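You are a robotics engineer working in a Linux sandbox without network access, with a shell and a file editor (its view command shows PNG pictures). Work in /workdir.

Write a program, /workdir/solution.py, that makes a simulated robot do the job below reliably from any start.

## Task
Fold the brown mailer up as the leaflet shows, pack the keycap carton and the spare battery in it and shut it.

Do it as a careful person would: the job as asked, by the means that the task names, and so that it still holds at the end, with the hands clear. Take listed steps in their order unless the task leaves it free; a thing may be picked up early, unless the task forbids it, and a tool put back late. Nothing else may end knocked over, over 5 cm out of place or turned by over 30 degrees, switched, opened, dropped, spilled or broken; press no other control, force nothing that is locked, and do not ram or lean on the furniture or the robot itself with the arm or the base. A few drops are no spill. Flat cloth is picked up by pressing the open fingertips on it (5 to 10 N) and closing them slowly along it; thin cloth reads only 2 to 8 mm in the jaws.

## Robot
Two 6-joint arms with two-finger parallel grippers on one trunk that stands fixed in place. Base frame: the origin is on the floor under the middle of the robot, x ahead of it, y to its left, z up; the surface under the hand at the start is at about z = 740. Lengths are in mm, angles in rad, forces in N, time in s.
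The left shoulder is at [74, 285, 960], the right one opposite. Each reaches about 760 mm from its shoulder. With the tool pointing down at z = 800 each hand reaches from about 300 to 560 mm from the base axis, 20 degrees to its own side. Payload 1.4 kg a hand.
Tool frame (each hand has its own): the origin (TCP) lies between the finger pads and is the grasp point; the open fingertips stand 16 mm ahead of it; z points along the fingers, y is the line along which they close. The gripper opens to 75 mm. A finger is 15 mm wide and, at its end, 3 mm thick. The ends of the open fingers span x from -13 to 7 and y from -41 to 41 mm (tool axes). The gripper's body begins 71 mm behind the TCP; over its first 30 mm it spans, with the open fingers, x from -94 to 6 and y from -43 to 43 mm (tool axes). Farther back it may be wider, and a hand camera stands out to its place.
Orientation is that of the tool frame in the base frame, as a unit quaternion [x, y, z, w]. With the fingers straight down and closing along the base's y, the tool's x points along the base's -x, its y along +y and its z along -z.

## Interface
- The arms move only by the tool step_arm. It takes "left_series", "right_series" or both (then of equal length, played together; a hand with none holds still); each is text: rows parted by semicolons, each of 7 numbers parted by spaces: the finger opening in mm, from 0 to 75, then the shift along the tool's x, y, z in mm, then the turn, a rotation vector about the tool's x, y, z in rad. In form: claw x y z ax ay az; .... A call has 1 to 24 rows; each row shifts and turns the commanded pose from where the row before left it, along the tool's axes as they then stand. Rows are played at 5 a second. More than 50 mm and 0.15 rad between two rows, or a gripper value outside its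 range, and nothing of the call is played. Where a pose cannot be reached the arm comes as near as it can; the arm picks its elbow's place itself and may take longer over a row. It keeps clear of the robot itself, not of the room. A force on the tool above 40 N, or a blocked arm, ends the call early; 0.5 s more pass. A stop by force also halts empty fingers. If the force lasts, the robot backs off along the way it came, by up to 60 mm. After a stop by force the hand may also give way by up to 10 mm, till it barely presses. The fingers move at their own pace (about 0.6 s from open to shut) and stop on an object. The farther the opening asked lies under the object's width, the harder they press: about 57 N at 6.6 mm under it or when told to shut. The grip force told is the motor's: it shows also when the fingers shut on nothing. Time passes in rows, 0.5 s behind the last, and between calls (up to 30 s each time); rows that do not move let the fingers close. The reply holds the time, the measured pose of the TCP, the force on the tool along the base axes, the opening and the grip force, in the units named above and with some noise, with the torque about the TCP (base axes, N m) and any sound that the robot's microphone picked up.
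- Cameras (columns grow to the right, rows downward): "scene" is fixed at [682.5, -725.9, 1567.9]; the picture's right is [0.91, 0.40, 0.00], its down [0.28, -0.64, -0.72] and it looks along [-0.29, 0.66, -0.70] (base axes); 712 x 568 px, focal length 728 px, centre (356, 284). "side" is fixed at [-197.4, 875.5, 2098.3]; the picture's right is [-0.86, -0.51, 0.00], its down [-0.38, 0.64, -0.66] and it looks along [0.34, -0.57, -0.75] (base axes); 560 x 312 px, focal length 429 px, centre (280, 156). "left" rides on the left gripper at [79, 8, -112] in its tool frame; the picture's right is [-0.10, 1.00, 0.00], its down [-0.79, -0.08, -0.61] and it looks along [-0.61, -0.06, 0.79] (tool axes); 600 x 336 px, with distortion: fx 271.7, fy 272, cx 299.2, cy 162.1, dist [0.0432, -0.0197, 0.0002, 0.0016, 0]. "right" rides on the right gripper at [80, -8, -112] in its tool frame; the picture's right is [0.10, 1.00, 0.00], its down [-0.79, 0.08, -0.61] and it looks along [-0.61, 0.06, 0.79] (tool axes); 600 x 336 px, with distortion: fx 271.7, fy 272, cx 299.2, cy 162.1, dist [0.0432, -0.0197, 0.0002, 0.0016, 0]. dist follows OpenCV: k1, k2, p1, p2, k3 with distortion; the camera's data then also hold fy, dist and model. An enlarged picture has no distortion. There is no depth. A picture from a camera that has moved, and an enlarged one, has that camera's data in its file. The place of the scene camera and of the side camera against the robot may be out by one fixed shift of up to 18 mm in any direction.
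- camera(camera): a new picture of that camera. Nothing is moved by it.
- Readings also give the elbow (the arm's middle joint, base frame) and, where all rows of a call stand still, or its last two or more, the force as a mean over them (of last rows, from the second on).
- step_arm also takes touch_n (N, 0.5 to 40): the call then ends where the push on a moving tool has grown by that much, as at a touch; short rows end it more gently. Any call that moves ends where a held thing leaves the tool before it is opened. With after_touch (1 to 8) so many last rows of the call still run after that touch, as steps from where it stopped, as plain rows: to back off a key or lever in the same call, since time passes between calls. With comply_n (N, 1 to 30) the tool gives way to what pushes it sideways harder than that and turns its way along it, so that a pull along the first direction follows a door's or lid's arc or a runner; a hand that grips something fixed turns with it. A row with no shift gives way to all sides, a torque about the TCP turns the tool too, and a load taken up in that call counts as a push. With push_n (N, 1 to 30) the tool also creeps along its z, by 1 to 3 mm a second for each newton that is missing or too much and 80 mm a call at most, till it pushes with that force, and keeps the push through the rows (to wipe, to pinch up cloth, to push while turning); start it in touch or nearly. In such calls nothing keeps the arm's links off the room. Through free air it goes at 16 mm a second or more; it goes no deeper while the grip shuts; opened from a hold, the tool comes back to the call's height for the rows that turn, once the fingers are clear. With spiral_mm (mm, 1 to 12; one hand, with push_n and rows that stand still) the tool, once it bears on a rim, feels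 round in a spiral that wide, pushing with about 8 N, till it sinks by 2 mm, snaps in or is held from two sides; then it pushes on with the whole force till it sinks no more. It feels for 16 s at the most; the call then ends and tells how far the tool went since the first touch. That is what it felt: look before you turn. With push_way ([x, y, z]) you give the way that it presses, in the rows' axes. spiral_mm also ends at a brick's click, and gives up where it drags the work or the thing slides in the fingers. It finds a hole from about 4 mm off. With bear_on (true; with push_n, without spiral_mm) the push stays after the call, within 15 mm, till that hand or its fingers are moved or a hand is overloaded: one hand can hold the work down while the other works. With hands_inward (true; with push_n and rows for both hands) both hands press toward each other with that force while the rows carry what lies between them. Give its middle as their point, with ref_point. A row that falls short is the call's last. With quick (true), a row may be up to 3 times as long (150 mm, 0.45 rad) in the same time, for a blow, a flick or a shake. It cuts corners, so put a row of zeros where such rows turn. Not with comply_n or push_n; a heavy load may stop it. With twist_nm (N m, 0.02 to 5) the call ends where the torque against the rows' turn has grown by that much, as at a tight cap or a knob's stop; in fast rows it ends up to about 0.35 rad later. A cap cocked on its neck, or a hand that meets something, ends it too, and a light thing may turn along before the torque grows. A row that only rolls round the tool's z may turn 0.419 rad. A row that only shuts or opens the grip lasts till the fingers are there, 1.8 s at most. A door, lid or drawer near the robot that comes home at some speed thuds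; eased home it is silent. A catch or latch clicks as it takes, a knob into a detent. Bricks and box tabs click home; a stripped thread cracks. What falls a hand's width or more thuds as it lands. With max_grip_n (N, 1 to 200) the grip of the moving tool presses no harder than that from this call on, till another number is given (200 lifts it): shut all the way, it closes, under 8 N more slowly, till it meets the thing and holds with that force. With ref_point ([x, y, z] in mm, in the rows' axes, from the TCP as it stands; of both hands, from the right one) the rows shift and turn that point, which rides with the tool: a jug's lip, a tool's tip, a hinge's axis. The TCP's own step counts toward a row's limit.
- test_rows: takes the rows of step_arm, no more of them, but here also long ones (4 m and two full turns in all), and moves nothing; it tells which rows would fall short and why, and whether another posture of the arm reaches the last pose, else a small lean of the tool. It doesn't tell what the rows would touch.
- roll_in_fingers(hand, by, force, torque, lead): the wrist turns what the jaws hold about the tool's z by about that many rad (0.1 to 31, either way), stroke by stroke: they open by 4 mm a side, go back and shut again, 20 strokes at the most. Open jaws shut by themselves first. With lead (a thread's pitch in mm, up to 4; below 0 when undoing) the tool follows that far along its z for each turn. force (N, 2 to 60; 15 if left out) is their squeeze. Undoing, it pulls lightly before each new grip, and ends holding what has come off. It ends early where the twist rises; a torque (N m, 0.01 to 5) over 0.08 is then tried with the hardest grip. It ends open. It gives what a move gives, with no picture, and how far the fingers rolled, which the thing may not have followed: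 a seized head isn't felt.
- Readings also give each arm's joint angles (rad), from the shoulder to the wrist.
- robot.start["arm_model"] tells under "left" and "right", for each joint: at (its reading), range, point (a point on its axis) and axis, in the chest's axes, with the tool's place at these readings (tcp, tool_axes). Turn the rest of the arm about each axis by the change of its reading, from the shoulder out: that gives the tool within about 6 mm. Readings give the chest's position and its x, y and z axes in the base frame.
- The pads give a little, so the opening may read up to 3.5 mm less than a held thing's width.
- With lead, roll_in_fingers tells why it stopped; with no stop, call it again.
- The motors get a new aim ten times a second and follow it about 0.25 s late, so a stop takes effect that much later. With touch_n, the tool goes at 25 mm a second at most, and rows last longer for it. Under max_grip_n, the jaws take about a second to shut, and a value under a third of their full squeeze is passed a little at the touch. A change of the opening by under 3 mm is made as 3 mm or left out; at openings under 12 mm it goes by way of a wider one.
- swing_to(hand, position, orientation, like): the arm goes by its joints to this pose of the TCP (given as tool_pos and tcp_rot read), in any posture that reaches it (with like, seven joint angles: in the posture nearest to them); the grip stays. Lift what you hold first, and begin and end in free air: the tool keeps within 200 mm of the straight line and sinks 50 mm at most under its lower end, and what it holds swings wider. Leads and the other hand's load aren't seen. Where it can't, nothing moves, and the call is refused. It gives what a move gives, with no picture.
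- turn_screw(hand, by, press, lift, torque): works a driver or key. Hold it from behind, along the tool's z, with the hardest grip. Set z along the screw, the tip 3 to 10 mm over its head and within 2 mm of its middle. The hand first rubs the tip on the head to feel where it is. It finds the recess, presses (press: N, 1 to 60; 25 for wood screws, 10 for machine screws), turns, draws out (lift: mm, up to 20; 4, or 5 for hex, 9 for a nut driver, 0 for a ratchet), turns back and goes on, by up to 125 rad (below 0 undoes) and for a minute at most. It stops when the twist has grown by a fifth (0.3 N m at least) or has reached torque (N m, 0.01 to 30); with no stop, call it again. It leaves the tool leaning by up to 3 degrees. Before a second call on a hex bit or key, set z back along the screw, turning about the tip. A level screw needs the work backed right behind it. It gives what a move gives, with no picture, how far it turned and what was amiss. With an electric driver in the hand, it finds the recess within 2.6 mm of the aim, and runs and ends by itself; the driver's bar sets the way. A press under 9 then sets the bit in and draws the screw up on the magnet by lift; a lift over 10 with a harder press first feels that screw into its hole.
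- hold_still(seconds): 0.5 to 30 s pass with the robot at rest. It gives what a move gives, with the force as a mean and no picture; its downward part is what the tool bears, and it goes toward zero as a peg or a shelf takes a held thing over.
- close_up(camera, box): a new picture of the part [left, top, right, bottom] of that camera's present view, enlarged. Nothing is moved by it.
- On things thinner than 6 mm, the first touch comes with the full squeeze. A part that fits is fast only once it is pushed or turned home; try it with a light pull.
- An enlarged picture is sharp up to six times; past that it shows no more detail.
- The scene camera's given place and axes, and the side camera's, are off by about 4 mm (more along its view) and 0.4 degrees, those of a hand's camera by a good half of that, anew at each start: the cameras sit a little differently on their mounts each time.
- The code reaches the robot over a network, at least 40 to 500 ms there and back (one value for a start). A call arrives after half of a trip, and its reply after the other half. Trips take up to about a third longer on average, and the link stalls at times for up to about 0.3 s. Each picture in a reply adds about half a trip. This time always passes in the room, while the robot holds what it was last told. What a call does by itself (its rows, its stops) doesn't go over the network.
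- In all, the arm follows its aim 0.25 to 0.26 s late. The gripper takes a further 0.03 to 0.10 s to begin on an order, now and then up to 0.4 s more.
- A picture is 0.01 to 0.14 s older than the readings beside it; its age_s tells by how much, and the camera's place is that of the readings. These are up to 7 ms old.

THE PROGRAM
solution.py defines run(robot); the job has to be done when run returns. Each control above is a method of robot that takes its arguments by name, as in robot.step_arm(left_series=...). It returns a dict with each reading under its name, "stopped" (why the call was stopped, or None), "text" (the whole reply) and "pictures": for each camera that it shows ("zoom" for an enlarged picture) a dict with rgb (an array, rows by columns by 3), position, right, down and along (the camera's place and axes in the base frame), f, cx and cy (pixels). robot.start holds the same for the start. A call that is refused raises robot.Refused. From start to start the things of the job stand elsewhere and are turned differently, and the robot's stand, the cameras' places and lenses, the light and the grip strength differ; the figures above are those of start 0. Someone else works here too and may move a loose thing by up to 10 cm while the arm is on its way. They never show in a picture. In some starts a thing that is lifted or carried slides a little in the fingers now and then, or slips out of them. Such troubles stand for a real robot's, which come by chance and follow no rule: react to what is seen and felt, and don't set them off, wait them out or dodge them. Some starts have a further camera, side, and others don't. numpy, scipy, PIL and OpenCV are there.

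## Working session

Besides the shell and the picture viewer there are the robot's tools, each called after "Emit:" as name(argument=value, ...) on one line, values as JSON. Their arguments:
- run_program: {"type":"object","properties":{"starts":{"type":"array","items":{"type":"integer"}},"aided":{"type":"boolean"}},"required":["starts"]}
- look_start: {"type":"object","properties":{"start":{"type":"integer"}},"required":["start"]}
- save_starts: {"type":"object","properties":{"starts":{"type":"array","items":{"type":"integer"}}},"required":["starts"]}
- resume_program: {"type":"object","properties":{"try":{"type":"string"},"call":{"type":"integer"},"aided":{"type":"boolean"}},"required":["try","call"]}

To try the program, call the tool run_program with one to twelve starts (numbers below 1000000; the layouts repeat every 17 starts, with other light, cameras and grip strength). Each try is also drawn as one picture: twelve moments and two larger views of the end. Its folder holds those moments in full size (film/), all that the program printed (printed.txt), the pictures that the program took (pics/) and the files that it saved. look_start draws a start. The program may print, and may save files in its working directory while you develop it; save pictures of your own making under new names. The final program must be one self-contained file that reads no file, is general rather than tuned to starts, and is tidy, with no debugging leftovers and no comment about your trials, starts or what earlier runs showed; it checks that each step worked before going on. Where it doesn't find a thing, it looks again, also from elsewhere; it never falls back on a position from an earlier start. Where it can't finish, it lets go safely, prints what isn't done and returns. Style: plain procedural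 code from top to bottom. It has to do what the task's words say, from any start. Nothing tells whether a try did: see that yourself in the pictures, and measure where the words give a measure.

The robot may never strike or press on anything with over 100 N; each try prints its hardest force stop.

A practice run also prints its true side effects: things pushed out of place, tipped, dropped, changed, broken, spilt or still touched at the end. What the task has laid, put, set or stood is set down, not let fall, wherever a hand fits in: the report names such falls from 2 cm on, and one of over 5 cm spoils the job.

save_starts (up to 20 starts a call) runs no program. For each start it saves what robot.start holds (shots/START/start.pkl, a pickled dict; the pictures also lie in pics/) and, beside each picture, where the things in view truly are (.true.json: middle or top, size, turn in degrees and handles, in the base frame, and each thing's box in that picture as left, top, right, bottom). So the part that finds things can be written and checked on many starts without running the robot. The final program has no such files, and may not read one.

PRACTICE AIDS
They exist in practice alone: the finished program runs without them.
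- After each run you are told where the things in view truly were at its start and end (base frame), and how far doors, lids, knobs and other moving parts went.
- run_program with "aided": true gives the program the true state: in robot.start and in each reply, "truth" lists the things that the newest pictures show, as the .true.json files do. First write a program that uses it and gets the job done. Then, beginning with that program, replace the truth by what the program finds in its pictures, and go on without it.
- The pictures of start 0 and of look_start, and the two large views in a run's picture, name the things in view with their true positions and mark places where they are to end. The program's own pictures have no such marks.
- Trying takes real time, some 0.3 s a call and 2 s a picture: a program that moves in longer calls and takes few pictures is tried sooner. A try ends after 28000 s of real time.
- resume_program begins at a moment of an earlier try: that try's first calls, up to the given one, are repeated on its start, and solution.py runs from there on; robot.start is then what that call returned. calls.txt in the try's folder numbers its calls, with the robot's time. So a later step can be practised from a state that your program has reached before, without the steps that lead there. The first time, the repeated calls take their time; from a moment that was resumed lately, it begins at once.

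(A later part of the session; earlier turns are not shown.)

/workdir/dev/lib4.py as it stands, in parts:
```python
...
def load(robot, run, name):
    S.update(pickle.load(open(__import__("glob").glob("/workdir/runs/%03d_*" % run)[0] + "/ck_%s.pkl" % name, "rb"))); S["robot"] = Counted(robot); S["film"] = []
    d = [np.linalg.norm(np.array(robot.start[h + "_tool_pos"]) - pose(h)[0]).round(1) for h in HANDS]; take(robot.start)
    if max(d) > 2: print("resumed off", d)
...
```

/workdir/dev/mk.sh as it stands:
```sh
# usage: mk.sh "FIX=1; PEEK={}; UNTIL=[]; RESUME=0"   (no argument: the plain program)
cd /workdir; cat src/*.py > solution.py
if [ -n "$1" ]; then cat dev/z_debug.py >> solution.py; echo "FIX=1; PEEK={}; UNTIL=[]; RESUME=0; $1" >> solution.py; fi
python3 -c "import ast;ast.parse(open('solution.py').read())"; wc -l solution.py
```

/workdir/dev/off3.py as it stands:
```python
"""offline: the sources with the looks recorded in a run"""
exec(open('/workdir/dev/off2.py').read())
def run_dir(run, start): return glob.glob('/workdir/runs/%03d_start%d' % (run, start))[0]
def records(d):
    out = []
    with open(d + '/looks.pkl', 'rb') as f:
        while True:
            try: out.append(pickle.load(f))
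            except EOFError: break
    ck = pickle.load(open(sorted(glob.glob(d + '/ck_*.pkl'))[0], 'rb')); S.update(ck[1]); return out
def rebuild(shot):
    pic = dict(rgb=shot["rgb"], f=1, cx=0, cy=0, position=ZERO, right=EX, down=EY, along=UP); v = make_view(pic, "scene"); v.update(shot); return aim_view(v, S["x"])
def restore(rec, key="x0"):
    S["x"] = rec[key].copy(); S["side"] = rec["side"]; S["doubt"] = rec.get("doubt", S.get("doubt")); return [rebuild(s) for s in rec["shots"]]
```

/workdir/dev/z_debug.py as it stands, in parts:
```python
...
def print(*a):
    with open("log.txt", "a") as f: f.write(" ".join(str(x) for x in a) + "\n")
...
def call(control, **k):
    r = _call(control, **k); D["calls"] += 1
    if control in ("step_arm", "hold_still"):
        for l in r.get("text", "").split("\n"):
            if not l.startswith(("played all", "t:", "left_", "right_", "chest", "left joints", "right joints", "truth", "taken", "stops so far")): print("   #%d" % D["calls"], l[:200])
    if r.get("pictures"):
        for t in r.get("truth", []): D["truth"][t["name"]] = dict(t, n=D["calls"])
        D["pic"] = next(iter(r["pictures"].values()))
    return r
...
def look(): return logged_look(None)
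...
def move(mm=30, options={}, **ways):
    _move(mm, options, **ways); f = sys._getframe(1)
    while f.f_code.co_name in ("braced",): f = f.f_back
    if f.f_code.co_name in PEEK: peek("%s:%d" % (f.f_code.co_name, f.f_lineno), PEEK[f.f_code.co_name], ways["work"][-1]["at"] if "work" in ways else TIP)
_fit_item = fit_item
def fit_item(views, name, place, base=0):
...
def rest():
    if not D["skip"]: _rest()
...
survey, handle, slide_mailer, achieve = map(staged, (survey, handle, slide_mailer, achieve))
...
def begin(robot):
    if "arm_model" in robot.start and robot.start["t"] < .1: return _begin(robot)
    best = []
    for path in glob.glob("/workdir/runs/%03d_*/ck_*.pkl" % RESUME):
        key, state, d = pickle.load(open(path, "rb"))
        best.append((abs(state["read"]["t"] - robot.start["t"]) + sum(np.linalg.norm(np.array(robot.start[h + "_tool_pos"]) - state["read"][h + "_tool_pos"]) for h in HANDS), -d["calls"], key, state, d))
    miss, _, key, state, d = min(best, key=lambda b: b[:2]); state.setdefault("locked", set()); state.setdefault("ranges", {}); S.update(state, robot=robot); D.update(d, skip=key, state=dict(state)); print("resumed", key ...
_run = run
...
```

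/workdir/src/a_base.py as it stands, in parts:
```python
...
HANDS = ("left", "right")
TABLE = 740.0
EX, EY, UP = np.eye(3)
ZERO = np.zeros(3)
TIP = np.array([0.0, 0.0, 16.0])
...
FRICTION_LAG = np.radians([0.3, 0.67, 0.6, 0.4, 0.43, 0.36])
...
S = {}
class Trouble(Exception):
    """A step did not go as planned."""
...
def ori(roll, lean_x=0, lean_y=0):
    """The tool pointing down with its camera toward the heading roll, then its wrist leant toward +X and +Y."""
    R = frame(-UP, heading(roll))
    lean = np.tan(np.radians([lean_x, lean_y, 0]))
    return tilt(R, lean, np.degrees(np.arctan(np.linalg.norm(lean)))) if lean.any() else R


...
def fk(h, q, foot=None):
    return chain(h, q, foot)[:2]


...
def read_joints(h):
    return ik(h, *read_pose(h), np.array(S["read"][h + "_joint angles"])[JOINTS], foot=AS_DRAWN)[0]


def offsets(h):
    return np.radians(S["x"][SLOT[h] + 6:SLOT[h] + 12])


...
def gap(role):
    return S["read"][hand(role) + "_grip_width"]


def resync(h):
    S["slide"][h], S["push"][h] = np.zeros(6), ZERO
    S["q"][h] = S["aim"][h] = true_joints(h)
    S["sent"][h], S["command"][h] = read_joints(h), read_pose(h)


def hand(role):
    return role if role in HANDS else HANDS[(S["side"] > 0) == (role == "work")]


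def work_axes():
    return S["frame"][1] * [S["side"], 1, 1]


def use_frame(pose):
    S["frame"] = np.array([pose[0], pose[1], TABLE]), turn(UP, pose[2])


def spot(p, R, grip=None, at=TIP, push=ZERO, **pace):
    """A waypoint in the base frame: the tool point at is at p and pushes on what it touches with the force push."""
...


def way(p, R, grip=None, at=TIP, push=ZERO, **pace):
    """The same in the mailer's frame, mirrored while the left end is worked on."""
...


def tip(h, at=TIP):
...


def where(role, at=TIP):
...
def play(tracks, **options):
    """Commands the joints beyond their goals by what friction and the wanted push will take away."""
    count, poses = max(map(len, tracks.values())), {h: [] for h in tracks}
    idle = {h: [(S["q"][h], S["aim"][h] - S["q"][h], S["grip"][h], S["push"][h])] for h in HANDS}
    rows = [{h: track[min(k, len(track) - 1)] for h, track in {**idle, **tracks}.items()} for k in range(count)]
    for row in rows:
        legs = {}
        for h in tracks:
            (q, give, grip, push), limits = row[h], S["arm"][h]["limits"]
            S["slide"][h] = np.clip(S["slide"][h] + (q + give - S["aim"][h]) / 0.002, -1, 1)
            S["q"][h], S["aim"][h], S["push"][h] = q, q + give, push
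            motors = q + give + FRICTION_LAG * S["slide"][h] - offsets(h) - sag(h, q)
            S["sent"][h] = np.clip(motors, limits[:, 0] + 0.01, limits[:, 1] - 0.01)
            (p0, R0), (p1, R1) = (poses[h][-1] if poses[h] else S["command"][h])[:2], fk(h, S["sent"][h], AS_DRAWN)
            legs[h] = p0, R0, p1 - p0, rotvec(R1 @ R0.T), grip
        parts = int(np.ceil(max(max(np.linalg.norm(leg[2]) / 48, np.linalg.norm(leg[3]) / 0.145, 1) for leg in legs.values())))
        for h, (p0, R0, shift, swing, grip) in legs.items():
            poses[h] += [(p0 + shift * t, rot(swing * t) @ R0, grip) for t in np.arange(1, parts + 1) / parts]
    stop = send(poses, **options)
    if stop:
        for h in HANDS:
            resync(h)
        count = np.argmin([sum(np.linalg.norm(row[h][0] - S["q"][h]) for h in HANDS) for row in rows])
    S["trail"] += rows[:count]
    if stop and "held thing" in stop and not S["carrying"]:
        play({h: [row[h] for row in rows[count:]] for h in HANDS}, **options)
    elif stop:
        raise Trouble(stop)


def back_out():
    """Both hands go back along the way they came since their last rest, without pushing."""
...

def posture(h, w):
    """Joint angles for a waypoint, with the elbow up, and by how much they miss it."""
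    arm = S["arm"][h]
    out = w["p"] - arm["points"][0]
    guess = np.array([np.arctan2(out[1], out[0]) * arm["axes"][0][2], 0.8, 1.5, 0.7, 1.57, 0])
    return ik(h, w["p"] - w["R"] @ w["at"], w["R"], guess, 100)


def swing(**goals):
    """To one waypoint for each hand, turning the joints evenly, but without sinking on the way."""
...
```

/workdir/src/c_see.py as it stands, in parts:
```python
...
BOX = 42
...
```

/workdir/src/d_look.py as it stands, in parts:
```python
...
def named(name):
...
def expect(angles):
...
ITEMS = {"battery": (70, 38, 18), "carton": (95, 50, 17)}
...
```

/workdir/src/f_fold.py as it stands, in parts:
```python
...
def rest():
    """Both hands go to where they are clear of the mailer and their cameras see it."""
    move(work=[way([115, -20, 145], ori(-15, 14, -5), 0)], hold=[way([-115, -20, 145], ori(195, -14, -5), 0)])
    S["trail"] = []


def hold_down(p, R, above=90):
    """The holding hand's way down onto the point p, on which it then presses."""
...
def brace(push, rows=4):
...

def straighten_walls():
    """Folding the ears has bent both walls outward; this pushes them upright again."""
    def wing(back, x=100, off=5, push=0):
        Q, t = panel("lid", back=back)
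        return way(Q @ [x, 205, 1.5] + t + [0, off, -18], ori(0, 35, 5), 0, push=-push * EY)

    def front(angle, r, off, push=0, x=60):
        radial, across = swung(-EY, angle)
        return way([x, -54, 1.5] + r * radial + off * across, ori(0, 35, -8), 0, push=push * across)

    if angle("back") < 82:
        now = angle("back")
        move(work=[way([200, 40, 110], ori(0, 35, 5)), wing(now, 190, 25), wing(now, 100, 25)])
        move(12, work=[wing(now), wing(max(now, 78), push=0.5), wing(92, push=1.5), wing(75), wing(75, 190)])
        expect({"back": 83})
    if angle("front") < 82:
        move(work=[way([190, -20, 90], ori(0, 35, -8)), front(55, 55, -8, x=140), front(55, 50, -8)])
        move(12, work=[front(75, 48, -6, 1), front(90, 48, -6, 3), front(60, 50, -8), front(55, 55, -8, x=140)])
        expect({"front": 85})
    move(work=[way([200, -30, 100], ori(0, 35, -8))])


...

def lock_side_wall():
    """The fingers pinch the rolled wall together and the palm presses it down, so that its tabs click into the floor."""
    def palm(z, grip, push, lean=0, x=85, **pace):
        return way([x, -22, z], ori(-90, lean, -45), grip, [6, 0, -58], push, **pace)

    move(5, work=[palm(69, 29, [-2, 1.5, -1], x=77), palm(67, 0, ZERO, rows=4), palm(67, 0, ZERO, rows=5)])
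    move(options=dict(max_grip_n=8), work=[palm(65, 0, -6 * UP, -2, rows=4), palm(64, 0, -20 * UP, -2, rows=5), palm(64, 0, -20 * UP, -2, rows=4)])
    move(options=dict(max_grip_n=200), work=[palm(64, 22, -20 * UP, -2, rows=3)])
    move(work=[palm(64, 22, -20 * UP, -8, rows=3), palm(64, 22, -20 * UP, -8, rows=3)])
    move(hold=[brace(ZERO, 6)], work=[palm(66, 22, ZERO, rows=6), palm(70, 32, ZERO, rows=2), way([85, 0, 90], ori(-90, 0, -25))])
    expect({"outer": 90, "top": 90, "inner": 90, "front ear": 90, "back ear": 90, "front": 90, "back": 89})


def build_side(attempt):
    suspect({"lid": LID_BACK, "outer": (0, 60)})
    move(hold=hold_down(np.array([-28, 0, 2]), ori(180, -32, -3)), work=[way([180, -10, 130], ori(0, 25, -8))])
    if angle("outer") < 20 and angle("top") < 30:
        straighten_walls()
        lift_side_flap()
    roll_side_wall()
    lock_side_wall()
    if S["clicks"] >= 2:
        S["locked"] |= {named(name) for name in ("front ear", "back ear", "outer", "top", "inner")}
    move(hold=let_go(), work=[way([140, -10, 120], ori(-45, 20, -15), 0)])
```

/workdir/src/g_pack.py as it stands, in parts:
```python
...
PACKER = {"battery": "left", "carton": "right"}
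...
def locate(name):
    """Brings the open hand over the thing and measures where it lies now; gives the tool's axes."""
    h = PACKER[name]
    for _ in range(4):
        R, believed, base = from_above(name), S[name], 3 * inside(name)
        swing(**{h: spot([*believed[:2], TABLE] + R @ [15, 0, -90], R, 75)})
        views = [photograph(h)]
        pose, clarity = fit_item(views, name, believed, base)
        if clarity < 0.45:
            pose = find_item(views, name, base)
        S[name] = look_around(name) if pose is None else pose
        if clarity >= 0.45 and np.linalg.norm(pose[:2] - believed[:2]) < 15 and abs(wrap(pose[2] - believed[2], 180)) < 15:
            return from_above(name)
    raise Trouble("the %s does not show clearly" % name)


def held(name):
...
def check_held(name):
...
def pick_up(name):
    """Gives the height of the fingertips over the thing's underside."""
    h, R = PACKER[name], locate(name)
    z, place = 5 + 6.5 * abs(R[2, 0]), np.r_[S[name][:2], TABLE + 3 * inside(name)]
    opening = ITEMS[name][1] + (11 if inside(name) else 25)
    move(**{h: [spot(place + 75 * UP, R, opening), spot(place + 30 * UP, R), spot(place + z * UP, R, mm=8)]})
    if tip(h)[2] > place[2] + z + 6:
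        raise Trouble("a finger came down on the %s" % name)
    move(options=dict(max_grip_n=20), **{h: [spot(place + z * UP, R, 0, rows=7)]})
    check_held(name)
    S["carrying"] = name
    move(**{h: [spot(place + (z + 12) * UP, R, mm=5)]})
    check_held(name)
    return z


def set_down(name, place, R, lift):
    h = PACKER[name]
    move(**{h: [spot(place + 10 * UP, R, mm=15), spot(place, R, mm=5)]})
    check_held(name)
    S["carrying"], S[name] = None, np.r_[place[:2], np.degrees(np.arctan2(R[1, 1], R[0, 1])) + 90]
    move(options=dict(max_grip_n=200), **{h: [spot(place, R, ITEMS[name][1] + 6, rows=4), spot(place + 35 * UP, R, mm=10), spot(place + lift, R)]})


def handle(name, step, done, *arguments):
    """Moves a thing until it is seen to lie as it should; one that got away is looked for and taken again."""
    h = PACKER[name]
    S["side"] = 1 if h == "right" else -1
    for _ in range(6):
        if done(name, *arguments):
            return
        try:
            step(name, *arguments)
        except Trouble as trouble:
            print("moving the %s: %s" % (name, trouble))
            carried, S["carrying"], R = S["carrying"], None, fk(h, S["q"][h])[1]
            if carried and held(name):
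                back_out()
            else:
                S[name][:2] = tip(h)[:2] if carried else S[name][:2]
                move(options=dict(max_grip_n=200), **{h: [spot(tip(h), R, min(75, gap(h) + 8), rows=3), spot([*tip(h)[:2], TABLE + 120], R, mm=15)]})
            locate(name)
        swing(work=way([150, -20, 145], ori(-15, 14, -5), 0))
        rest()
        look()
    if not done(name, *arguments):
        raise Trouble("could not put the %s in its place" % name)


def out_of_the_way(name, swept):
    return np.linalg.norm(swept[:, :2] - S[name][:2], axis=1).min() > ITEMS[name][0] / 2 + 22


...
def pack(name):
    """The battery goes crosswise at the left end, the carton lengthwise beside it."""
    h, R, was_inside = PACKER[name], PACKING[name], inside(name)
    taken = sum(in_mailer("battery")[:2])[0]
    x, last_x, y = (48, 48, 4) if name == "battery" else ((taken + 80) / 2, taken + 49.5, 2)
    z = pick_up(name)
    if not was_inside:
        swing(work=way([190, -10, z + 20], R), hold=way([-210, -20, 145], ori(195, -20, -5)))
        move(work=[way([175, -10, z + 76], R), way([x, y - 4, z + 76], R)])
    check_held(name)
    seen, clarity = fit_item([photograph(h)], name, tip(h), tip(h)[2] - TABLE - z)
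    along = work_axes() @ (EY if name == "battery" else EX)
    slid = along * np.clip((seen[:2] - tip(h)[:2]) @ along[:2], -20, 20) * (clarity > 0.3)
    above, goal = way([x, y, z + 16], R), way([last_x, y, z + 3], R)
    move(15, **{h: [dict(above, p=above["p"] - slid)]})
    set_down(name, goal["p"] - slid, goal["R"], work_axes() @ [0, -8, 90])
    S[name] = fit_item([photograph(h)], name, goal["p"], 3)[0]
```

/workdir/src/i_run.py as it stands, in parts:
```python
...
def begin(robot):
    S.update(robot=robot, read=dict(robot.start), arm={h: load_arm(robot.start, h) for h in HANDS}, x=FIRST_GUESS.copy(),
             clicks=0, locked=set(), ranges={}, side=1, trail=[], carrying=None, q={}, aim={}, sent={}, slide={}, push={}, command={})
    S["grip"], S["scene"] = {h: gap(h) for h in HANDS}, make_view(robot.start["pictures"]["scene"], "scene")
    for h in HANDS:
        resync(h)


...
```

```bash
cd /workdir && ls runs | tail -8; cat runs/074_start5/log.txt | cut -c1-220
```

```text
068_start5
069_start0
069_start5
070_start5
071_start5
072_start5
073_start5
074_start5
resumed achieve lock the side wall R 249 miss 3.6
== achieve lock the side wall R #249 t502
 look0 #262 t541 lift_side_flap:1112 sh0.64 0.1s box [379  -7 268] moved [1 0 0] err [ 0.7 -0.8  0.2] Rinner=11 Rtop=12 Router=44 Lbe=94 Rfe=101 Rbe=97 back=84 front=87 Lfe=101
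  peek1 #270 lock_side_wall:1154 box [-1  2] +2 Rinner=111 Rtop=69 Router=90 Rfe=90 Rbe=90 | H -27 4 7 (3 0 -18) W 84 -30 69 (-0.5 5.4 -2.8) g9
  peek2 #272 lock_side_wall:1155 box [-1  2] +2 Rinner=106 Rtop=75 | H -27 4 7 (3 0 -18) W 78 -24 70 (0.6 6.2 -19.0) g9
   #273 heard: click, click
   #273 stops so far: 1, the hardest at 40 N
   #273 stopped in row 2 (right hand): the force on the tool passed its limit at 40 N (the readings are from after the stop); the commanded pose is now the measured one
lock the side wall: stopped in row 2 (right hand): the force on the tool passed its limit at 40 N (the readings are from after the stop); the commanded pose is now the measured one
   #274 stops so far: 1, the hardest at 40 N
   #275 stops so far: 1, the hardest at 40 N
   #276 stops so far: 1, the hardest at 40 N
   #277 stops so far: 1, the hardest at 40 N
   #278 stops so far: 1, the hardest at 40 N
   #279 stops so far: 1, the hardest at 40 N
   #280 stops so far: 1, the hardest at 40 N
   #281 stops so far: 1, the hardest at 40 N
   #282 stops so far: 1, the hardest at 40 N
 look3 #285 t612 achieve:1494 sh0.73 1.3s box [384 -12 269] moved [ 5 -5  1] err [-0.1 -0.9 -0. ] Rinner=87(-21)! Rtop=92(-2) Router=90 lid=-19 Rfe=90(+11)! Rbe=90(+7)
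   #286 stops so far: 1, the hardest at 40 N
   #287 stops so far: 1, the hardest at 40 N
   #288 stops so far: 1, the hardest at 40 N
   #289 stops so far: 1, the hardest at 40 N
   #290 stops so far: 1, the hardest at 40 N
  peek4 #291 lock_side_wall:1154 box [-1  1] +1 Rinner=89 back=90 | H -27 -2 6 (1 0 -16) W 84 -25 64 (0.9 -0.8 2.4) g9
   #292 stops so far: 1, the hardest at 40 N
  peek5 #293 lock_side_wall:1155 box [-1  1] +1 | H -27 -2 6 (1 0 -16) W 79 -21 64 (1.7 1.1 -14.1) g9
   #294 stops so far: 1, the hardest at 40 N
  peek6 #295 lock_side_wall:1156 box [-1  1] +1 | H -27 -2 6 (1 0 -16) W 75 -21 65 (1.8 1.9 -14.4) g22
   #296 stops so far: 1, the hardest at 40 N
  peek7 #297 lock_side_wall:1157 box [-1  1] +1 Rinner=86 Rtop=95 | H -27 -2 6 (1 0 -16) W 75 -21 63 (1.7 2.0 -13.4) g22
   #298 stops so far: 1, the hardest at 40 N
  peek8 #299 lock_side_wall:1158 box [-1  1] +1 | H -27 -2 6 (1 1 -16) W 88 -3 83 (0.1 -0.1 2.7) g32
   #300 stops so far: 1, the hardest at 40 N
   #301 stops so far: 1, the hardest at 40 N
 look9 #304 t651 achieve:1494 sh0.77 0.8s box [385 -12 269] moved [1 0 0] err [ 0.1 -0.1 -0.7] Rinner=86(+4) Rtop=94(-4) Router=90 lid=-20
== achieve lock the side wall L #304 t651
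   #305 stops so far: 1, the hardest at 40 N
   #306 stops so far: 1, the hardest at 40 N
   #307 stops so far: 1, the hardest at 40 N
   #308 stops so far: 1, the hardest at 40 N
   #309 stops so far: 1, the hardest at 40 N
   #310 stops so far: 1, the hardest at 40 N
   #311 stops so far: 1, the hardest at 40 N
   #312 stops so far: 1, the hardest at 40 N
 look10 #313 t676 lift_side_flap:1112 sh0.49 0.2s box [387 -13 270] moved [1 0 0] err [ 0.5 -1.3 -0.5] Rinner=86(+4) Rtop=94(-3) Linner=11 Ltop=12 Louter=43
   #314 stops so far: 1, the hardest at 40 N
   #315 stops so far: 1, the hardest at 40 N
   #316 stops so far: 1, the hardest at 40 N
   #317 stops so far: 1, the hardest at 40 N
   #318 stops so far: 1, the hardest at 40 N
   #319 stops so far: 1, the hardest at 40 N
   #320 stops so far: 1, the hardest at 40 N
  peek11 #321 lock_side_wall:1154 box [-1  5] -2 Lbe=90 Linner=111 Ltop=69 Louter=90 front=90 Lfe=90 | H -29 -2 6 (3 2 -20) W 83 -35 66 (-1.5 8.5 -8.0) g9
   #322 heard: click, click
   #322 stops so far: 1, the hardest at 40 N
  peek12 #323 lock_side_wall:1155 box [0 5] -2 Linner=90 Ltop=90 | H -29 -2 6 (3 2 -20) W 79 -30 62 (0.2 6.4 -20.7) g10
   #324 stops so far: 1, the hardest at 40 N
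  peek13 #325 lock_side_wall:1156 box [0 5] -2 Linner=87 Ltop=92 | H -29 -2 6 (3 2 -20) W 75 -30 61 (0.5 6.5 -20.0) g22
   #326 stops so far: 1, the hardest at 40 N
  peek14 #327 lock_side_wall:1157 box [0 5] -2 Ltop=94 | H -29 -2 7 (3 2 -20) W 74 -28 61 (1.2 5.9 -18.4) g23
   #328 stops so far: 1, the hardest at 40 N
  peek15 #329 lock_side_wall:1158 box [0 5] -2 Linner=85 | H -29 -3 6 (2 2 -20) W 86 -2 86 (-0.5 0.1 0.6) g32
   #330 stops so far: 1, the hardest at 40 N
   #331 stops so far: 1, the hardest at 40 N
 look16 #334 t716 achieve:1494 sh0.74 0.7s box [391 -12 267] moved [ 4  0 -3] err [ 0.8 -0.1 -0.1] Rinner=86(+4) Rtop=93(-3) Linner=85(+5) Ltop=94(-4) Louter=90
== handle battery pack #334 t716
   #335 stops so far: 1, the hardest at 40 N
  item17 #336 locate:1224 battery [374. 330.   1.] clar 0.79 err [ 3.9 -1.7  0.8] z 9 tilt 0 
   #337 stops so far: 1, the hardest at 40 N
   #338 stops so far: 1, the hardest at 40 N
   #339 stops so far: 1, the hardest at 40 N
   #340 stops so far: 1, the hardest at 40 N
   #341 stops so far: 1, the hardest at 40 N
  item18 #342 pack:1326 battery [397.   33.5 176. ] clar 0.70 err [ 2.9 -2.2 -2.2] z 81 tilt 9 
   #343 stops so far: 1, the hardest at 40 N
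   #344 stops so far: 1, the hardest at 40 N
   #345 stops so far: 1, the hardest at 40 N
  item19 #346 pack:1332 battery [387.3  36.6  -1. ] clar 0.43 err [-0.8 -2.1  0.8] z 12 tilt 0 
   #347 stops so far: 1, the hardest at 40 N
   #348 stops so far: 1, the hardest at 40 N
 look20 #351 t748 handle:1286 sh0.76 0.5s box [390 -12 267] moved [-1  0 -1] err [ 0.1  0.2 -0.7] Rinner=86(+4) Rtop=93(-3) Linner=85(+5) Ltop=94(-4)
== handle carton pack #351 t748
   #352 stops so far: 1, the hardest at 40 N
  item21 #353 locate:1224 carton [ 444.7 -423.3   83. ] clar 0.97 err [1.6 0.  0.8] z 8 tilt 0 
   #354 stops so far: 1, the hardest at 40 N
   #355 stops so far: 1, the hardest at 40 N
   #356 stops so far: 1, the hardest at 40 N
   #357 stops so far: 1, the hardest at 40 N
   #358 stops so far: 1, the hardest at 40 N
   #359 stops so far: 1, the hardest at 40 N
  item22 #360 pack:1326 carton [378.7 -44.6  85. ] clar 0.63 err [-2.4  1.8 -1.2] z 81 tilt 3 
   #361 stops so far: 1, the hardest at 40 N
   #362 stops so far: 1, the hardest at 40 N
   #363 stops so far: 1, the hardest at 40 N
  item23 #364 pack:1332 carton [380.2 -40.5  87. ] clar 0.49 err [-1.9  2.9 -0.2] z 11 tilt 0 
   #365 stops so far: 1, the hardest at 40 N
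   #366 stops so far: 1, the hardest at 40 N
 look24 #369 t785 handle:1286 sh0.77 0.5s box [390 -12 267] moved [0 0 0] err [ 0.8 -0.  -0.6] Rinner=87(+3) Linner=85(+5) Ltop=94(-4)
   #370 right hand out of reach, approached as far as the arm can: row 4 (row 4: the arm would meet the other arm; short by 16.0 mm and 0.07 rad)
   #370 stops so far: 1, the hardest at 40 N
moving the carton: out of reach
   #371 right hand out of reach, approached as far as the arm can: row 4 (row 4: the arm would meet the other arm; short by 14.0 mm and 0.017 rad)
   #371 stops so far: 1, the hardest at 40 N
Not finished: out of reach
  peek25 #374 end box [ 0 -1] +1 | H -111 -22 143 (0 0 0) W 57 -14 97 (0.0 0.0 0.0) g75
done t791 calls 374 real 335
```

```bash
cd /workdir && cat > dev/t9.py <<'E'
import pickle,sys,glob,numpy as np
exec(open('/workdir/dev/off3.py').read().split('if __name__')[0]) if False else None
src="".join(open(f).read() for f in sorted(glob.glob('/workdir/src/*.py')))
exec(src)
np.set_printoptions(precision=1,suppress=True)
d=glob.glob('/workdir/runs/074_start5')[0]
key,state,dd=pickle.load(open(d+'/ck_351.pkl','rb')); S.update(state)
L=[]
with open(d+'/looks.pkl','rb') as f:
    while True:
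        try: L.append(pickle.load(f))
        except EOFError: break
for i in (17,18,19,21,22,23):
    r=L[i]; S["x"]=r["x"]; use_frame(S["x"][BOX:BOX+3]); S["side"]=1
    s=r["shots"][-1]; h=s["camera"]; p,R=fk(h,s["q"]+offsets(h))
    B=work_axes()
    t=r["truth"][{"battery": "spare battery", "carton": "keycap carton"}[r["tag"]]]
    print(i,r["tag"],"tip",B.T@(p+R@TIP-S["frame"][0]),"z",(B.T@R[:,2]*100),"y",B.T@R[:,1]*100,"seen",B.T@(np.r_[r["result"][0][:2],740]-S["frame"][0]),"true",B.T@(np.array(t["centre"])+[*r["off"][:2],0]-S["frame"][0]))
E
python3 dev/t9.py; sed -n 355,366p runs/074_start5/calls.txt | cut -c1-250
```

```text
17 battery tip [-338.4  -85.3   80.1] z [ -3.7  36.2 -93.1] y [-99.8  -5.2   1.9] seen [-341.2  -34.     0. ] true [-342.7  -38.     9. ]
18 battery tip [-47.1  -4.9  76.9] z [-18.   35.9 -91.6] y [-98.3  -3.1  18.1] seen [-46.2   3.9   0. ] true [-48.2   0.8  81. ]
19 battery tip [-46.6 -16.1  95.1] z [-18.   36.  -91.5] y [-98.3  -2.9  18.2] seen [-48.8  -6.1   0. ] true [-50.9  -5.3  12. ]
21 carton tip [395.5  76.9  87.1] z [  1.8  -3.1 -99.9] y [ 7.2 99.7 -3. ] seen [407.2  79.1   0. ] true [407.3  77.5   8. ]
22 carton tip [29.  -8.5 73. ] z [  1.3  -3.4 -99.9] y [  1.1 -99.9   3.4] seen [33.1 -9.5  0. ] true [34.7 -7.  81. ]
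23 carton tip [ 20.2 -10.4  88.2] z [  1.8  -2.9 -99.9] y [   0.8 -100.     2.9] seen [28.9 -8.3  0. ] true [31.6 -6.2 11. ]
355 762.5 s step_arm
356 764.0 s step_arm
357 769.9 s step_arm
358 771.3 s step_arm
359 773.7 s step_arm
360 774.2 s camera
361 776.6 s step_arm
362 778.1 s step_arm
363 781.1 s step_arm
364 781.5 s camera
365 783.5 s step_arm
366 785.2 s step_arm
```

```bash
cd /workdir && cat > dev/t10.py <<'E'
import pickle,sys,glob,numpy as np
src="".join(open(f).read() for f in sorted(glob.glob('/workdir/src/*.py')))
exec(src)
np.set_printoptions(precision=2,suppress=True,linewidth=200)
for path in sorted(glob.glob('/workdir/runs/0[67]*/ck_*.pkl')):
    key,state,dd=pickle.load(open(path,'rb')); S.update(state)
    if key=="survey": continue
    s=path[14:26]+" %4d"%dd["calls"]
    for h in HANDS:
        q=read_joints(h); e=np.degrees(S["sent"][h]-FRICTION_LAG*S["slide"][h]-q)
        s+=" | %s %s %s"%(e, S["slide"][h].round().astype(int), (tip(h)-(lambda p,R:p+R@TIP)(*fk(h,S["q"][h]))).round())
    print(s)
E
python3 dev/t10.py | tail -32
```

```text
Traceback (most recent call last):
  File "/workdir/dev/t10.py", line 6, in <module>
    key,state,dd=pickle.load(open(path,'rb')); S.update(state)
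    ^^^^^^^^^^^^
ValueError: too many values to unpack (expected 3)
```

```bash
cd /workdir && sed -i 's#runs/0\[67\]\*/ck#runs/0[67]*/ck#; s#key,state,dd=pickle.load(open(path,.rb.)); S.update(state)#o=pickle.load(open(path,"rb"))\n    if not(isinstance(o,tuple) and len(o)==3): continue\n    key,state,dd=o; S.update(state)#' dev/t10.py && python3 dev/t10.py | tail -32
```

```text
068_start0/c   27 | [ 0.44 -0.83  1.18 -0.58  0.35 -0.19] [ 1 -1  1 -1  1 -1] [ 3. -0.  0.] | [ 0.52 -0.47  0.7  -0.61  0.67 -0.34] [ 1 -1  1 -1  1 -1] [ 1. -0.  0.]
068_start5/c   27 | [ 0.29 -0.89  1.05 -0.89  0.46 -0.5 ] [ 1 -1  1 -1  1 -1] [ 0. -0. -1.] | [ 0.25 -0.59  0.86 -0.61  0.57 -0.56] [ 1 -1  1 -1  1 -1] [0. 1. 0.]
069_start0/c   27 | [ 0.41 -0.82  1.18 -0.68  0.38 -0.35] [ 1 -1  1 -1  1 -1] [ 3. -0.  0.] | [ 0.55 -0.58  1.01 -0.83  0.7  -0.  ] [ 1 -1  1 -1  1 -1] [ 2. -0.  1.]
069_start0/c   38 | [ 0.52 -0.8   1.33 -0.8   0.66 -0.11] [ 1  1 -1  1 -1 -1] [ 3. -1.  1.] | [ 0.45 -0.51  0.99 -0.96  0.67 -0.09] [ 1 -1  1 -1  1 -1] [ 1. -0.  1.]
069_start5/c  125 | [ 0.86 -0.19  0.38 -0.6   1.07  0.07] [ 1  1 -1  1  1  1] [1. 2. 0.] | [ 0.8   0.03  0.51 -0.55  0.81  0.3 ] [ 1 -1 -1  1  1  1] [ 1. -1.  2.]
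069_start5/c  154 | [ 0.63 -0.67  0.5  -0.55  0.72 -0.27] [ 1 -1  1 -1  1 -1] [ 0.  2. -2.] | [ 0.59 -0.53  0.66 -0.51  0.51  0.27] [ 1  1 -1  1  1  1] [ 1. -1.  0.]
069_start5/c  180 | [ 0.84 -0.15  0.49 -0.54  0.85  0.32] [-1 -1 -1  1  1  1] [2. 2. 1.] | [ 0.79 -0.35  0.09 -0.27  0.78  0.24] [ 1  1 -1  1  1  1] [-0. -2. -1.]
069_start5/c  201 | [ 0.44 -0.26  0.04 -0.34  0.57 -0.18] [ 1  1 -1  1  1  1] [-1.  2. -1.] | [ 0.69 -0.21 -0.04 -0.22  0.63  0.42] [ 1  1 -1  1  1  1] [ 0. -3. -1.]
069_start5/c  225 | [ 0.63 -0.36  0.17 -0.46  0.81 -0.13] [-1 -1 -1  1  1  1] [-1.  2. -2.] | [ 0.83 -0.76  0.91 -0.75  0.59  0.52] [ 1  1 -1  1  1  1] [ 3. -2. -0.]
069_start5/c  249 | [ 0.82 -0.05 -0.29 -0.21  0.95 -0.03] [ 1  1 -1  1  1  1] [-1.  3. -2.] | [ 0.76 -0.84  1.23 -0.89  0.73  0.54] [-1 -1 -1  1  1  1] [ 3. -1.  1.]
069_start5/c   27 | [ 0.38 -0.29  0.38 -0.24  0.52 -0.58] [ 1 -1  1 -1  1 -1] [ 0.  0. -0.] | [ 0.18 -0.78  1.04 -0.96  0.43 -0.34] [ 1 -1  1 -1  1 -1] [ 0.  1. -0.]
069_start5/c  343 | [-0.56 -0.67  0.37 -0.62 -0.84 -0.43] [-1 -1 -1  1  1  1] [-2.  0. -3.] | [ 0.04 -0.07 -0.33  0.25 -0.22  0.15] [ 1  1 -1  1  1 -1] [-0. -1. -2.]
069_start5/c  384 | [-0.54 -1.27  0.84 -0.8  -0.89 -0.59] [ 1  1 -1  1  1 -1] [-1. -0. -4.] | [-0.08  0.18 -0.57  0.59 -0.3   0.07] [-1 -1 -1  1  1  1] [-0. -1. -1.]
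069_start5/c   41 | [ 0.58 -0.22  0.49 -0.44  0.56 -0.47] [ 1  1 -1  1 -1 -1] [1. 1. 1.] | [ 0.07 -0.58  0.72 -0.83  0.41 -0.35] [ 1 -1  1 -1  1 -1] [-1.  1. -0.]
070_start5/c   41 | [ 0.29 -0.42  0.74 -0.71  0.51 -0.39] [ 1  1 -1  1 -1 -1] [ 0. -0.  1.] | [ 0.08 -0.56  0.74 -0.88  0.41 -0.34] [ 1 -1  1 -1  1 -1] [-1.  0. -0.]
071_start5/c  249 | [ 0.61 -0.06 -0.23 -0.21  0.79 -0.22] [ 1  1 -1  1  1  1] [-2.  2. -2.] | [ 0.82 -0.8   1.35 -1.    0.59  0.19] [-1 -1 -1  1  1  1] [ 3. -2.  1.]
072_start5/c  249 | [ 0.61 -0.06 -0.23 -0.21  0.79 -0.22] [ 1  1 -1  1  1  1] [-2.  2. -2.] | [ 0.82 -0.8   1.35 -1.    0.59  0.19] [-1 -1 -1  1  1  1] [ 3. -2.  1.]
073_start5/c   41 | [ 0.29 -0.42  0.74 -0.71  0.51 -0.39] [ 1  1 -1  1 -1 -1] [ 0. -0.  1.] | [ 0.08 -0.56  0.74 -0.88  0.41 -0.34] [ 1 -1  1 -1  1 -1] [-1.  0. -0.]
074_start5/c  249 | [ 0.61 -0.06 -0.23 -0.21  0.79 -0.22] [ 1  1 -1  1  1  1] [-2.  2. -2.] | [ 0.82 -0.8   1.35 -1.    0.59  0.19] [-1 -1 -1  1  1  1] [ 3. -2.  1.]
074_start5/c  304 | [-0.53 -0.66  0.3  -0.47 -0.75 -0.52] [-1 -1 -1  1  1  1] [-2. -0. -3.] | [ 0.06 -1.8   0.97 -1.36  0.05  0.32] [ 1  1 -1  1  1 -1] [-2. -2. -6.]
074_start5/c  334 | [-0.44 -0.77  0.15 -0.11 -0.71 -0.41] [ 1  1 -1  1  1 -1] [-1. -0. -4.] | [ 0.15 -1.74  1.22 -1.47  0.12  0.67] [-1 -1 -1  1  1  1] [-1. -2. -5.]
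074_start5/c  351 | [-0.7  -0.61  0.33 -0.36 -0.72 -0.86] [ 1  1 -1  1  1  1] [-2. -2. -2.] | [ 0.2  -1.75  0.75 -0.79  0.38  0.74] [ 1  1 -1  1  1  1] [-1. -1. -7.]
```

```bash
cd /workdir && python3 - <<'E'
import json,glob
for s in range(17):
    T={}
    for f in glob.glob('shots/%d/pics/*.true.json'%s)+glob.glob('shots/%d/*.true.json'%s):
        d=json.load(open(f)); d=d if isinstance(d,list) else d.get("things",d)
        for t in d: T[t["name"]]=t
    print(s,{n[:12]:[round(v) for v in t.get("centre",t.get("top",[0,0]))[:2]]+[round(t.get("yaw",0))] for n,t in T.items() if "now" not in t})
E
```

```text
0 {'brown mailer': [361, -96, -88], 'keycap carto': [335, -398, -5], 'spare batter': [322, 237, -27]}
1 {'brown mailer': [422, -160, -156], 'keycap carto': [379, -470, -143], 'spare batter': [287, 200, -117]}
2 {'brown mailer': [427, -13, -160], 'keycap carto': [435, -382, 26], 'spare batter': [436, 187, 63], 'test card': [80, 540, 3]}
3 {'brown mailer': [422, -118, -165], 'keycap carto': [299, -404, 76], 'spare batter': [291, 126, 150]}
4 {'brown mailer': [451, 51, -148], 'keycap carto': [401, -377, 19], 'spare batter': [323, 326, -125]}
5 {'brown mailer': [491, 3, 118], 'keycap carto': [457, -424, -98], 'spare batter': [529, 231, -106], 'pass stamp': [0, 690, 0]}
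6 {'brown mailer': [446, -82, -104], 'keycap carto': [518, -314, -151], 'spare batter': [382, 221, -62]}
7 {'brown mailer': [462, 41, -42], 'keycap carto': [408, -300, -119], 'spare batter': [399, 402, 17]}
8 {'brown mailer': [406, -10, -105], 'keycap carto': [391, -317, 59], 'spare batter': [389, 332, -72]}
9 {'brown mailer': [359, -52, -68], 'keycap carto': [447, -461, 133], 'spare batter': [586, 277, -61], 'test card': [80, 540, 3]}
10 {'brown mailer': [519, 133, 13], 'keycap carto': [558, -89, 154], 'spare batter': [177, 440, 56]}
11 {'brown mailer': [325, -64, -106], 'keycap carto': [354, -374, 54], 'spare batter': [235, 229, -121]}
12 {'brown mailer': [503, -190, 7], 'keycap carto': [546, -409, -132], 'spare batter': [499, 344, 18], 'test card': [130, 590, 3], 'pass stamp': [0, 690, 0]}
13 {'brown mailer': [416, -74, -77], 'keycap carto': [502, -425, 17], 'spare batter': [402, 226, 170]}
14 {'brown mailer': [402, -138, -43], 'keycap carto': [491, -503, -152], 'spare batter': [358, 290, 21]}
15 {'brown mailer': [273, -115, -57], 'keycap carto': [330, -410, 11], 'spare batter': [424, 203, -20]}
16 {'brown mailer': [354, -99, -50], 'keycap carto': [431, -441, -159], 'spare batter': [260, 241, -159]}
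```

```bash
cd /workdir && python3 - <<'E'
import re
def sub(path, old, new, count=1):
    s=open(path).read(); assert old in s, (path, old); open(path,'w').write(s.replace(old,new,count))

# --- base: anchoring after a stop, settling, lifting off
sub('src/a_base.py','''    if stop:
        for h in HANDS:
            resync(h)
        count''','''    if stop:
        S["adrift"] = True
        for h in HANDS:
            resync(h)
        count''')
sub('src/a_base.py','''def posture(h, w):''','''def settle(h, w):
    """To a waypoint in free air, making up for what the soft joints fall short; gives that extra."""
    extra = ZERO
    for _ in range(3):
        move(15, **{h: [dict(w, p=w["p"] + extra)]})
        lag = w["p"] - tip(h, w["at"])
        extra = extra + np.clip(lag, -10, 10)
        if np.linalg.norm(lag) < 1.5:
            break
    return extra


def lift_off(h):
    """Opens the fingers a little and raises the hand."""
    p, R = tip(h), fk(h, S["q"][h])[1]
    move(options=dict(max_grip_n=200), **{h: [spot(p, R, min(75, gap(h) + 8), rows=3), spot([*p[:2], max(p[2], TABLE + 120)], R, mm=15)]})


def anchor():
    """A stop leaves the commanded poses slightly unknown; this sets them anew."""
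    for h in HANDS * S["adrift"]:
        p, R = S["command"][h]
        call("swing_to", hand=h, position=p.tolist(), orientation=Rotation.from_matrix(R).as_quat().tolist(), like=S["read"][h + "_joint angles"])
    S["adrift"] = False


def posture(h, w):''')
sub('src/f_fold.py','''    S["trail"] = []


def hold_down''','''    anchor()
    S["trail"] = []


def hold_down''')
sub('src/i_run.py','carrying=None, q={}','carrying=None, adrift=False, q={}')

# --- side wall
sub('src/f_fold.py','''    def palm(z, grip, push, lean=0, x=85, **pace):
        return way([x, -22, z], ori(-90, lean, -45), grip, [6, 0, -58], push, **pace)

    move(5, work=[palm(69, 29, [-2, 1.5, -1], x=77), palm(67, 0, ZERO, rows=4), palm(67, 0, ZERO, rows=5)])
    move(options=dict(max_grip_n=8), work=[palm(65, 0, -6 * UP, -2, rows=4), palm(64, 0, -20 * UP, -2, rows=5), palm(64, 0, -20 * UP, -2, rows=4)])
    move(options=dict(max_grip_n=200), work=[palm(64, 22, -20 * UP, -2, rows=3)])
    move(work=[palm(64, 22, -20 * UP, -8, rows=3), palm(64, 22, -20 * UP, -8, rows=3)])
    move(hold=[brace(ZERO, 6)], work=[palm(66, 22, ZERO, rows=6), palm(70, 32, ZERO, rows=2), way([85, 0, 90], ori(-90, 0, -25))])
    expect({"outer": 90, "top": 90, "inner": 90, "front ear": 90, "back ear": 90, "front": 90, "back": 89})
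''','''    def palm(z, grip, push, lean=0, x=85, **pace):
        return way([x, y, z], ori(-90, lean, -45), grip, at, push, **pace)

    at, y = np.array([6, 0, -58]), -22
    move(5, work=[palm(69, 29, [-2, 1.5, -1], x=77), palm(69, 29, [-2, 1.5, -1], x=77, rows=2)])
    y = where("work", at)[1]
    move(work=[palm(67, 0, ZERO, rows=4), palm(67, 0, ZERO, rows=5)])
    move(options=dict(max_grip_n=8), work=[palm(65, 0, -6 * UP, -2, rows=4), palm(64, 0, -16 * UP, -2, rows=5), palm(64, 0, -16 * UP, -2, rows=4)])
    move(options=dict(max_grip_n=200), work=[palm(64, 22, -16 * UP, -2, rows=3), palm(64, 22, -16 * UP, -2, rows=2)])
    if S["clicks"] < 2:
        move(work=[palm(64, 22, -21 * UP, -5, rows=3), palm(64, 22, -21 * UP, -5, rows=3)])
    move(hold=[brace(ZERO, 6)], work=[palm(66, 22, ZERO, rows=6), palm(70, 32, ZERO, rows=2), way([85, 0, 90], ori(-90, 0, -25))])
''')
sub('src/f_fold.py','''    lock_side_wall()
    if S["clicks"] >= 2:
        S["locked"] |= {named(name) for name in ("front ear", "back ear", "outer", "top", "inner")}
''','''    try:
        lock_side_wall()
    finally:
        if S["clicks"] >= 2:
            S["locked"] |= {named(name) for name in SIDE_WALL}
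            expect(dict.fromkeys(SIDE_WALL + ("front", "back"), 90))
''')
sub('src/f_fold.py','''def straighten_walls():''','''def straighten_walls():''')
sub('src/f_fold.py','''def build_side(attempt):''','''SIDE_WALL = ("front ear", "back ear", "outer", "top", "inner")


def build_side(attempt):''')

# --- packing
sub('src/g_pack.py','''        swing(**{h: spot([*believed[:2], TABLE] + R @ [15, 0, -90], R, 75)})
''','''        swing(work=spot([*believed[:2], TABLE] + R @ [15, 0, -90], R, 75), hold=way([-210, -20, 145], ori(195, -20, -5)))
''')
sub('src/g_pack.py','''    move(**{h: [spot(place + 75 * UP, R, opening), spot(place + 30 * UP, R), spot(place + z * UP, R, mm=8)]})
    if tip(h)[2] > place[2] + z + 6:
        raise Trouble("a finger came down on the %s" % name)
    move(options=dict(max_grip_n=20), **{h: [spot(place + z * UP, R, 0, rows=7)]})
''','''    move(**{h: [spot(place + 75 * UP, R, opening)]})
    floor, place = place[2], place + settle(h, spot(place + 32 * UP, R))
    move(**{h: [spot(place + z * UP, R, mm=8)]})
    if tip(h)[2] > floor + z + 6:
        raise Trouble("a finger came down on the %s" % name)
    move(options=dict(max_grip_n=20), **{h: [spot(place + z * UP, R, 0, rows=7)]})
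''')
sub('src/g_pack.py','''    move(**{h: [spot(place + 10 * UP, R, mm=15), spot(place, R, mm=5)]})
    check_held(name)
    S["carrying"], S[name] = None, np.r_[place[:2], np.degrees(np.arctan2(R[1, 1], R[0, 1])) + 90]
    move(options=dict(max_grip_n=200), **{h: [spot(place, R, ITEMS[name][1] + 6, rows=4), spot(place + 35 * UP, R, mm=10), spot(place + lift, R)]})
''','''    aim = place + settle(h, spot(place + 8 * UP, R))
    move(**{h: [spot(aim - UP, R, mm=4)]})
    check_held(name)
    S["carrying"], S[name] = None, np.r_[place[:2], np.degrees(np.arctan2(R[1, 1], R[0, 1])) + 90]
    move(options=dict(max_grip_n=200), **{h: [spot(aim - UP, R, ITEMS[name][1] + 6, rows=4), spot(aim + 35 * UP, R, mm=10), spot(aim + lift, R)]})
''')
s=open('src/g_pack.py').read()
a=s.index('def handle('); b=s.index('def out_of_the_way')
s=s[:a]+'''def handle(name, step, done, *arguments):
    """Moves a thing until it is seen to lie as it should; one that got away is looked for and taken again."""
    h, seen = PACKER[name], True
    S["side"] = 1 if h == "right" else -1
    for _ in range(10):
        if seen and done(name, *arguments):
            return
        try:
            if not seen:
                locate(name)
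            if not done(name, *arguments):
                step(name, *arguments)
            seen = True
        except Trouble as trouble:
            print("moving the %s: %s" % (name, trouble))
            carried, S["carrying"], seen = S["carrying"], None, False
            if carried and held(name):
                back_out()
            else:
                S[name][:2] = tip(h)[:2] if carried else S[name][:2]
                lift_off(h)
        swing(work=way([150, -20, 145], ori(-15, 14, -5), 0))
        rest()
        look()
    raise Trouble("could not put the %s in its place" % name)


'''+s[b:]
s=s.replace('''        swing(work=way([190, -10, z + 20], R), hold=way([-210, -20, 145], ori(195, -20, -5)))
''','''        swing(work=way([190, -10, z + 20], R))
''')
s=s.replace('''    above, goal = way([x, y, z + 16], R), way([last_x, y, z + 3], R)
    move(15, **{h: [dict(above, p=above["p"] - slid)]})
''','''    above, goal = way([x, y, z + 26], R), way([last_x, y, z + 3], R)
    move(15, **{h: [dict(above, p=above["p"] - slid)]})
''')
open('src/g_pack.py','w').write(s)
sub('dev/z_debug.py','state.setdefault("ranges", {});','state.setdefault("ranges", {}); state.setdefault("adrift", True);')
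sub('dev/z_debug.py','''_fit_item = fit_item''','''_anchor = anchor
def anchor():
    lag = lambda: " ".join(str((tip(h) - (lambda p, R: p + R @ TIP)(*fk(h, S["q"][h]))).round()) for h in HANDS)
    if S["adrift"]: a = lag(); _anchor(); print("   anchored", a, "->", lag())
_fit_item = fit_item''')
sub('dev/z_debug.py','if control in ("step_arm", "hold_still"):','if control in ("step_arm", "hold_still", "swing_to"):')
E
bash dev/mk.sh 'PEEK={k:("work",) for k in ("fold_wing",)}; PEEK.update(fold_tuck=("left",), shut_lid=("left",)); UNTIL=[]; RESUME=74'
```

```text
1684 solution.py
```

```bash
cd /workdir && python3 - <<'E'
def sub(path, old, new, count=1):
    s=open(path).read(); assert old in s, (path, old); open(path,'w').write(s.replace(old,new,count))
sub('src/a_base.py','''    extra = ZERO
    for _ in range(3):
        move(15, **{h: [dict(w, p=w["p"] + extra)]})
        lag = w["p"] - tip(h, w["at"])
        extra = extra + np.clip(lag, -10, 10)
        if np.linalg.norm(lag) < 1.5:
            break
    return extra
''','''    for _ in range(3):
        p, R = fk(h, S["q"][h])
        extra = np.clip(p + R @ TIP - tip(h), -12, 12)
        move(10, **{h: [dict(w, p=w["p"] + extra)]})
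        if np.linalg.norm(w["p"] - tip(h)) < 1.5:
            break
    return extra
''')
sub('src/g_pack.py','''    above, goal = way([x, y, z + 26], R), way([last_x, y, z + 3], R)
    move(15, **{h: [dict(above, p=above["p"] - slid)]})
''','''    above, goal = way([x, y, z], R), way([last_x, y, z + 3], R)
    for height in (28, 11):
        settle(h, dict(above, p=above["p"] - slid + height * UP))
''')
E
bash dev/mk.sh 'PEEK={k:("work",) for k in ("fold_wing",)}; PEEK.update(fold_tuck=("left",), shut_lid=("left",)); UNTIL=[]; RESUME=74'
```

```text
1684 solution.py
```

Emit:
resume_program(try="074_start5", call=334, aided=true)

```text
start 5: the program ran to its end; ended at 762 s after 29 calls; force stops 1, the hardest at 40 N; side effects: none; picture: runs/075_start5/film.png
truly, at the start (base frame, mm): brown mailer middle [495.0, 5.0, 741.0], turned 118.0 degrees; keycap carton middle [457.0, -424.0, 748.0], turned -98.0 degrees; brown mailer inside top [491.0, 3.0, 743.0], turned 118.0 degrees; spare battery middle [529.0, 231.0, 749.0], turned -106.0 degrees; brown mailer tuck flap middle [277.0, -111.0, 741.0], turned to -0.0 degrees (shut 90.0, open 0.0); brown mailer lid middle [347.0, -74.0, 741.0], turned to -0.0 degrees (shut 90.0, open 0.0); brown mailer left lid wing middle [394.0, -162.0, 741.0], turned to 0.0 degrees (shut 90.0, open 0.0); brown mailer right lid wing middle [300.0, 14.0, 741.0], turned to 0.0 degrees (shut 90.0, open 0.0); brown mailer back wall middle [420.0, -35.0, 741.0], turned to -0.0 degrees (shut 90.0, open 0.0); brown mailer left back ear middle [473.0, -130.0, 741.0], turned to 0.0 degrees (shut 90.0, open 0.0); brown mailer right back ear middle [370.0, 62.0, 741.0], turned to 0.0 degrees (shut 90.0,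 open 0.0); brown mailer left outer wall middle [551.0, -100.0, 741.0], turned to -0.0 degrees (shut 90.0, open 0.0); brown mailer right inner wall middle [407.0, 169.0, 741.0], turned to 0.0 degrees (shut 90.0, open 0.0); brown mailer left wall top middle [567.0, -129.0, 741.0], turned to 0.0 degrees (shut 90.0, open 0.0); pass stamp middle [0.0, 690.0, 889.0], turned 0.0 degrees; brown mailer left inner wall middle [583.0, -159.0, 741.0], turned to 0.0 degrees (shut 90.0, open 0.0)
truly, at the end (base frame, mm): brown mailer middle [404.0, -13.0, 741.0], turned -93.0 degrees; keycap carton middle [457.0, -424.0, 748.0], turned -98.0 degrees; brown mailer inside top [408.0, -13.0, 743.0], turned -93.0 degrees; spare battery middle [409.0, 38.0, 752.0], turned 179.0 degrees; brown mailer right wall top middle [400.0, -98.0, 802.0], turned to 93.3 degrees (shut 90.0, open 0.0); brown mailer left wall top middle [408.0, 72.0, 802.0], turned to 93.9 degrees (shut 90.0, open 0.0); brown mailer right lid wing middle [471.0, -116.0, 852.0], turned to 1.3 degrees (shut 90.0, open 0.0); brown mailer left lid wing middle [482.0, 83.0, 852.0], turned to 0.2 degrees (shut 90.0, open 0.0); brown mailer right outer wall middle [400.0, -101.0, 772.0], turned to 89.6 degrees (shut 90.0, open 0.0); brown mailer right front ear middle [370.0, -96.0, 770.0], turned to 89.5 degrees (shut 90.0, open 0.0); brown mailer right inner wall middle [400.0, -94.0, 772.0], turned to 86.0 degrees (shut 90.0, open 0.0); brown mailer left outer wall middle [409.0, 76.0, 772.0], turned to 89.6 degrees (shut 90.0, open 0.0); brown mailer left front ear middle [379.0, 74.0, 770.0], turned to 89.5 degrees (shut 90.0, open 0.0); brown mailer left inner wall middle [408.0, 69.0, 772.0], turned to 85.4 degrees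 (shut 90.0, open 0.0); brown mailer right back ear middle [430.0, -99.0, 771.0], turned to 89.5 degrees (shut 90.0, open 0.0); brown mailer left back ear middle [439.0, 71.0, 771.0], turned to 89.5 degrees (shut 90.0, open 0.0)
truly, parts that move: brown mailer tuck flap turns from 90 (shut) to 0 (open) degrees: -0 at the start, -1.2 to -0 on the way, -1 at the end; brown mailer lid turns from 90 (shut) to 0 (open) degrees: -0 at the start, -22.2 to -0 on the way, -20.4 at the end; brown mailer left lid wing turns from 90 (shut) to 0 (open) degrees: 0 at the start, 0 to 0.2 on the way, 0.2 at the end; brown mailer right lid wing turns from 90 (shut) to 0 (open) degrees: 0 at the start, 0 to 1.5 on the way, 1.3 at the end; brown mailer back wall turns from 90 (shut) to 0 (open) degrees: -0 at the start, -0 to 89.8 on the way, 89.8 at the end; brown mailer left back ear turns from 90 (shut) to 0 (open) degrees: 0 at the start, 0 to 93.8 on the way, 89.5 at the end; brown mailer right back ear turns from 90 (shut) to 0 (open) degrees: 0 at the start, 0 to 96.9 on the way, 89.5 at the end; brown mailer left outer wall turns from 90 (shut) to 0 (open) degrees: -0 at the start, -0 to 90.5 on the way, 89.6 at the end
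```

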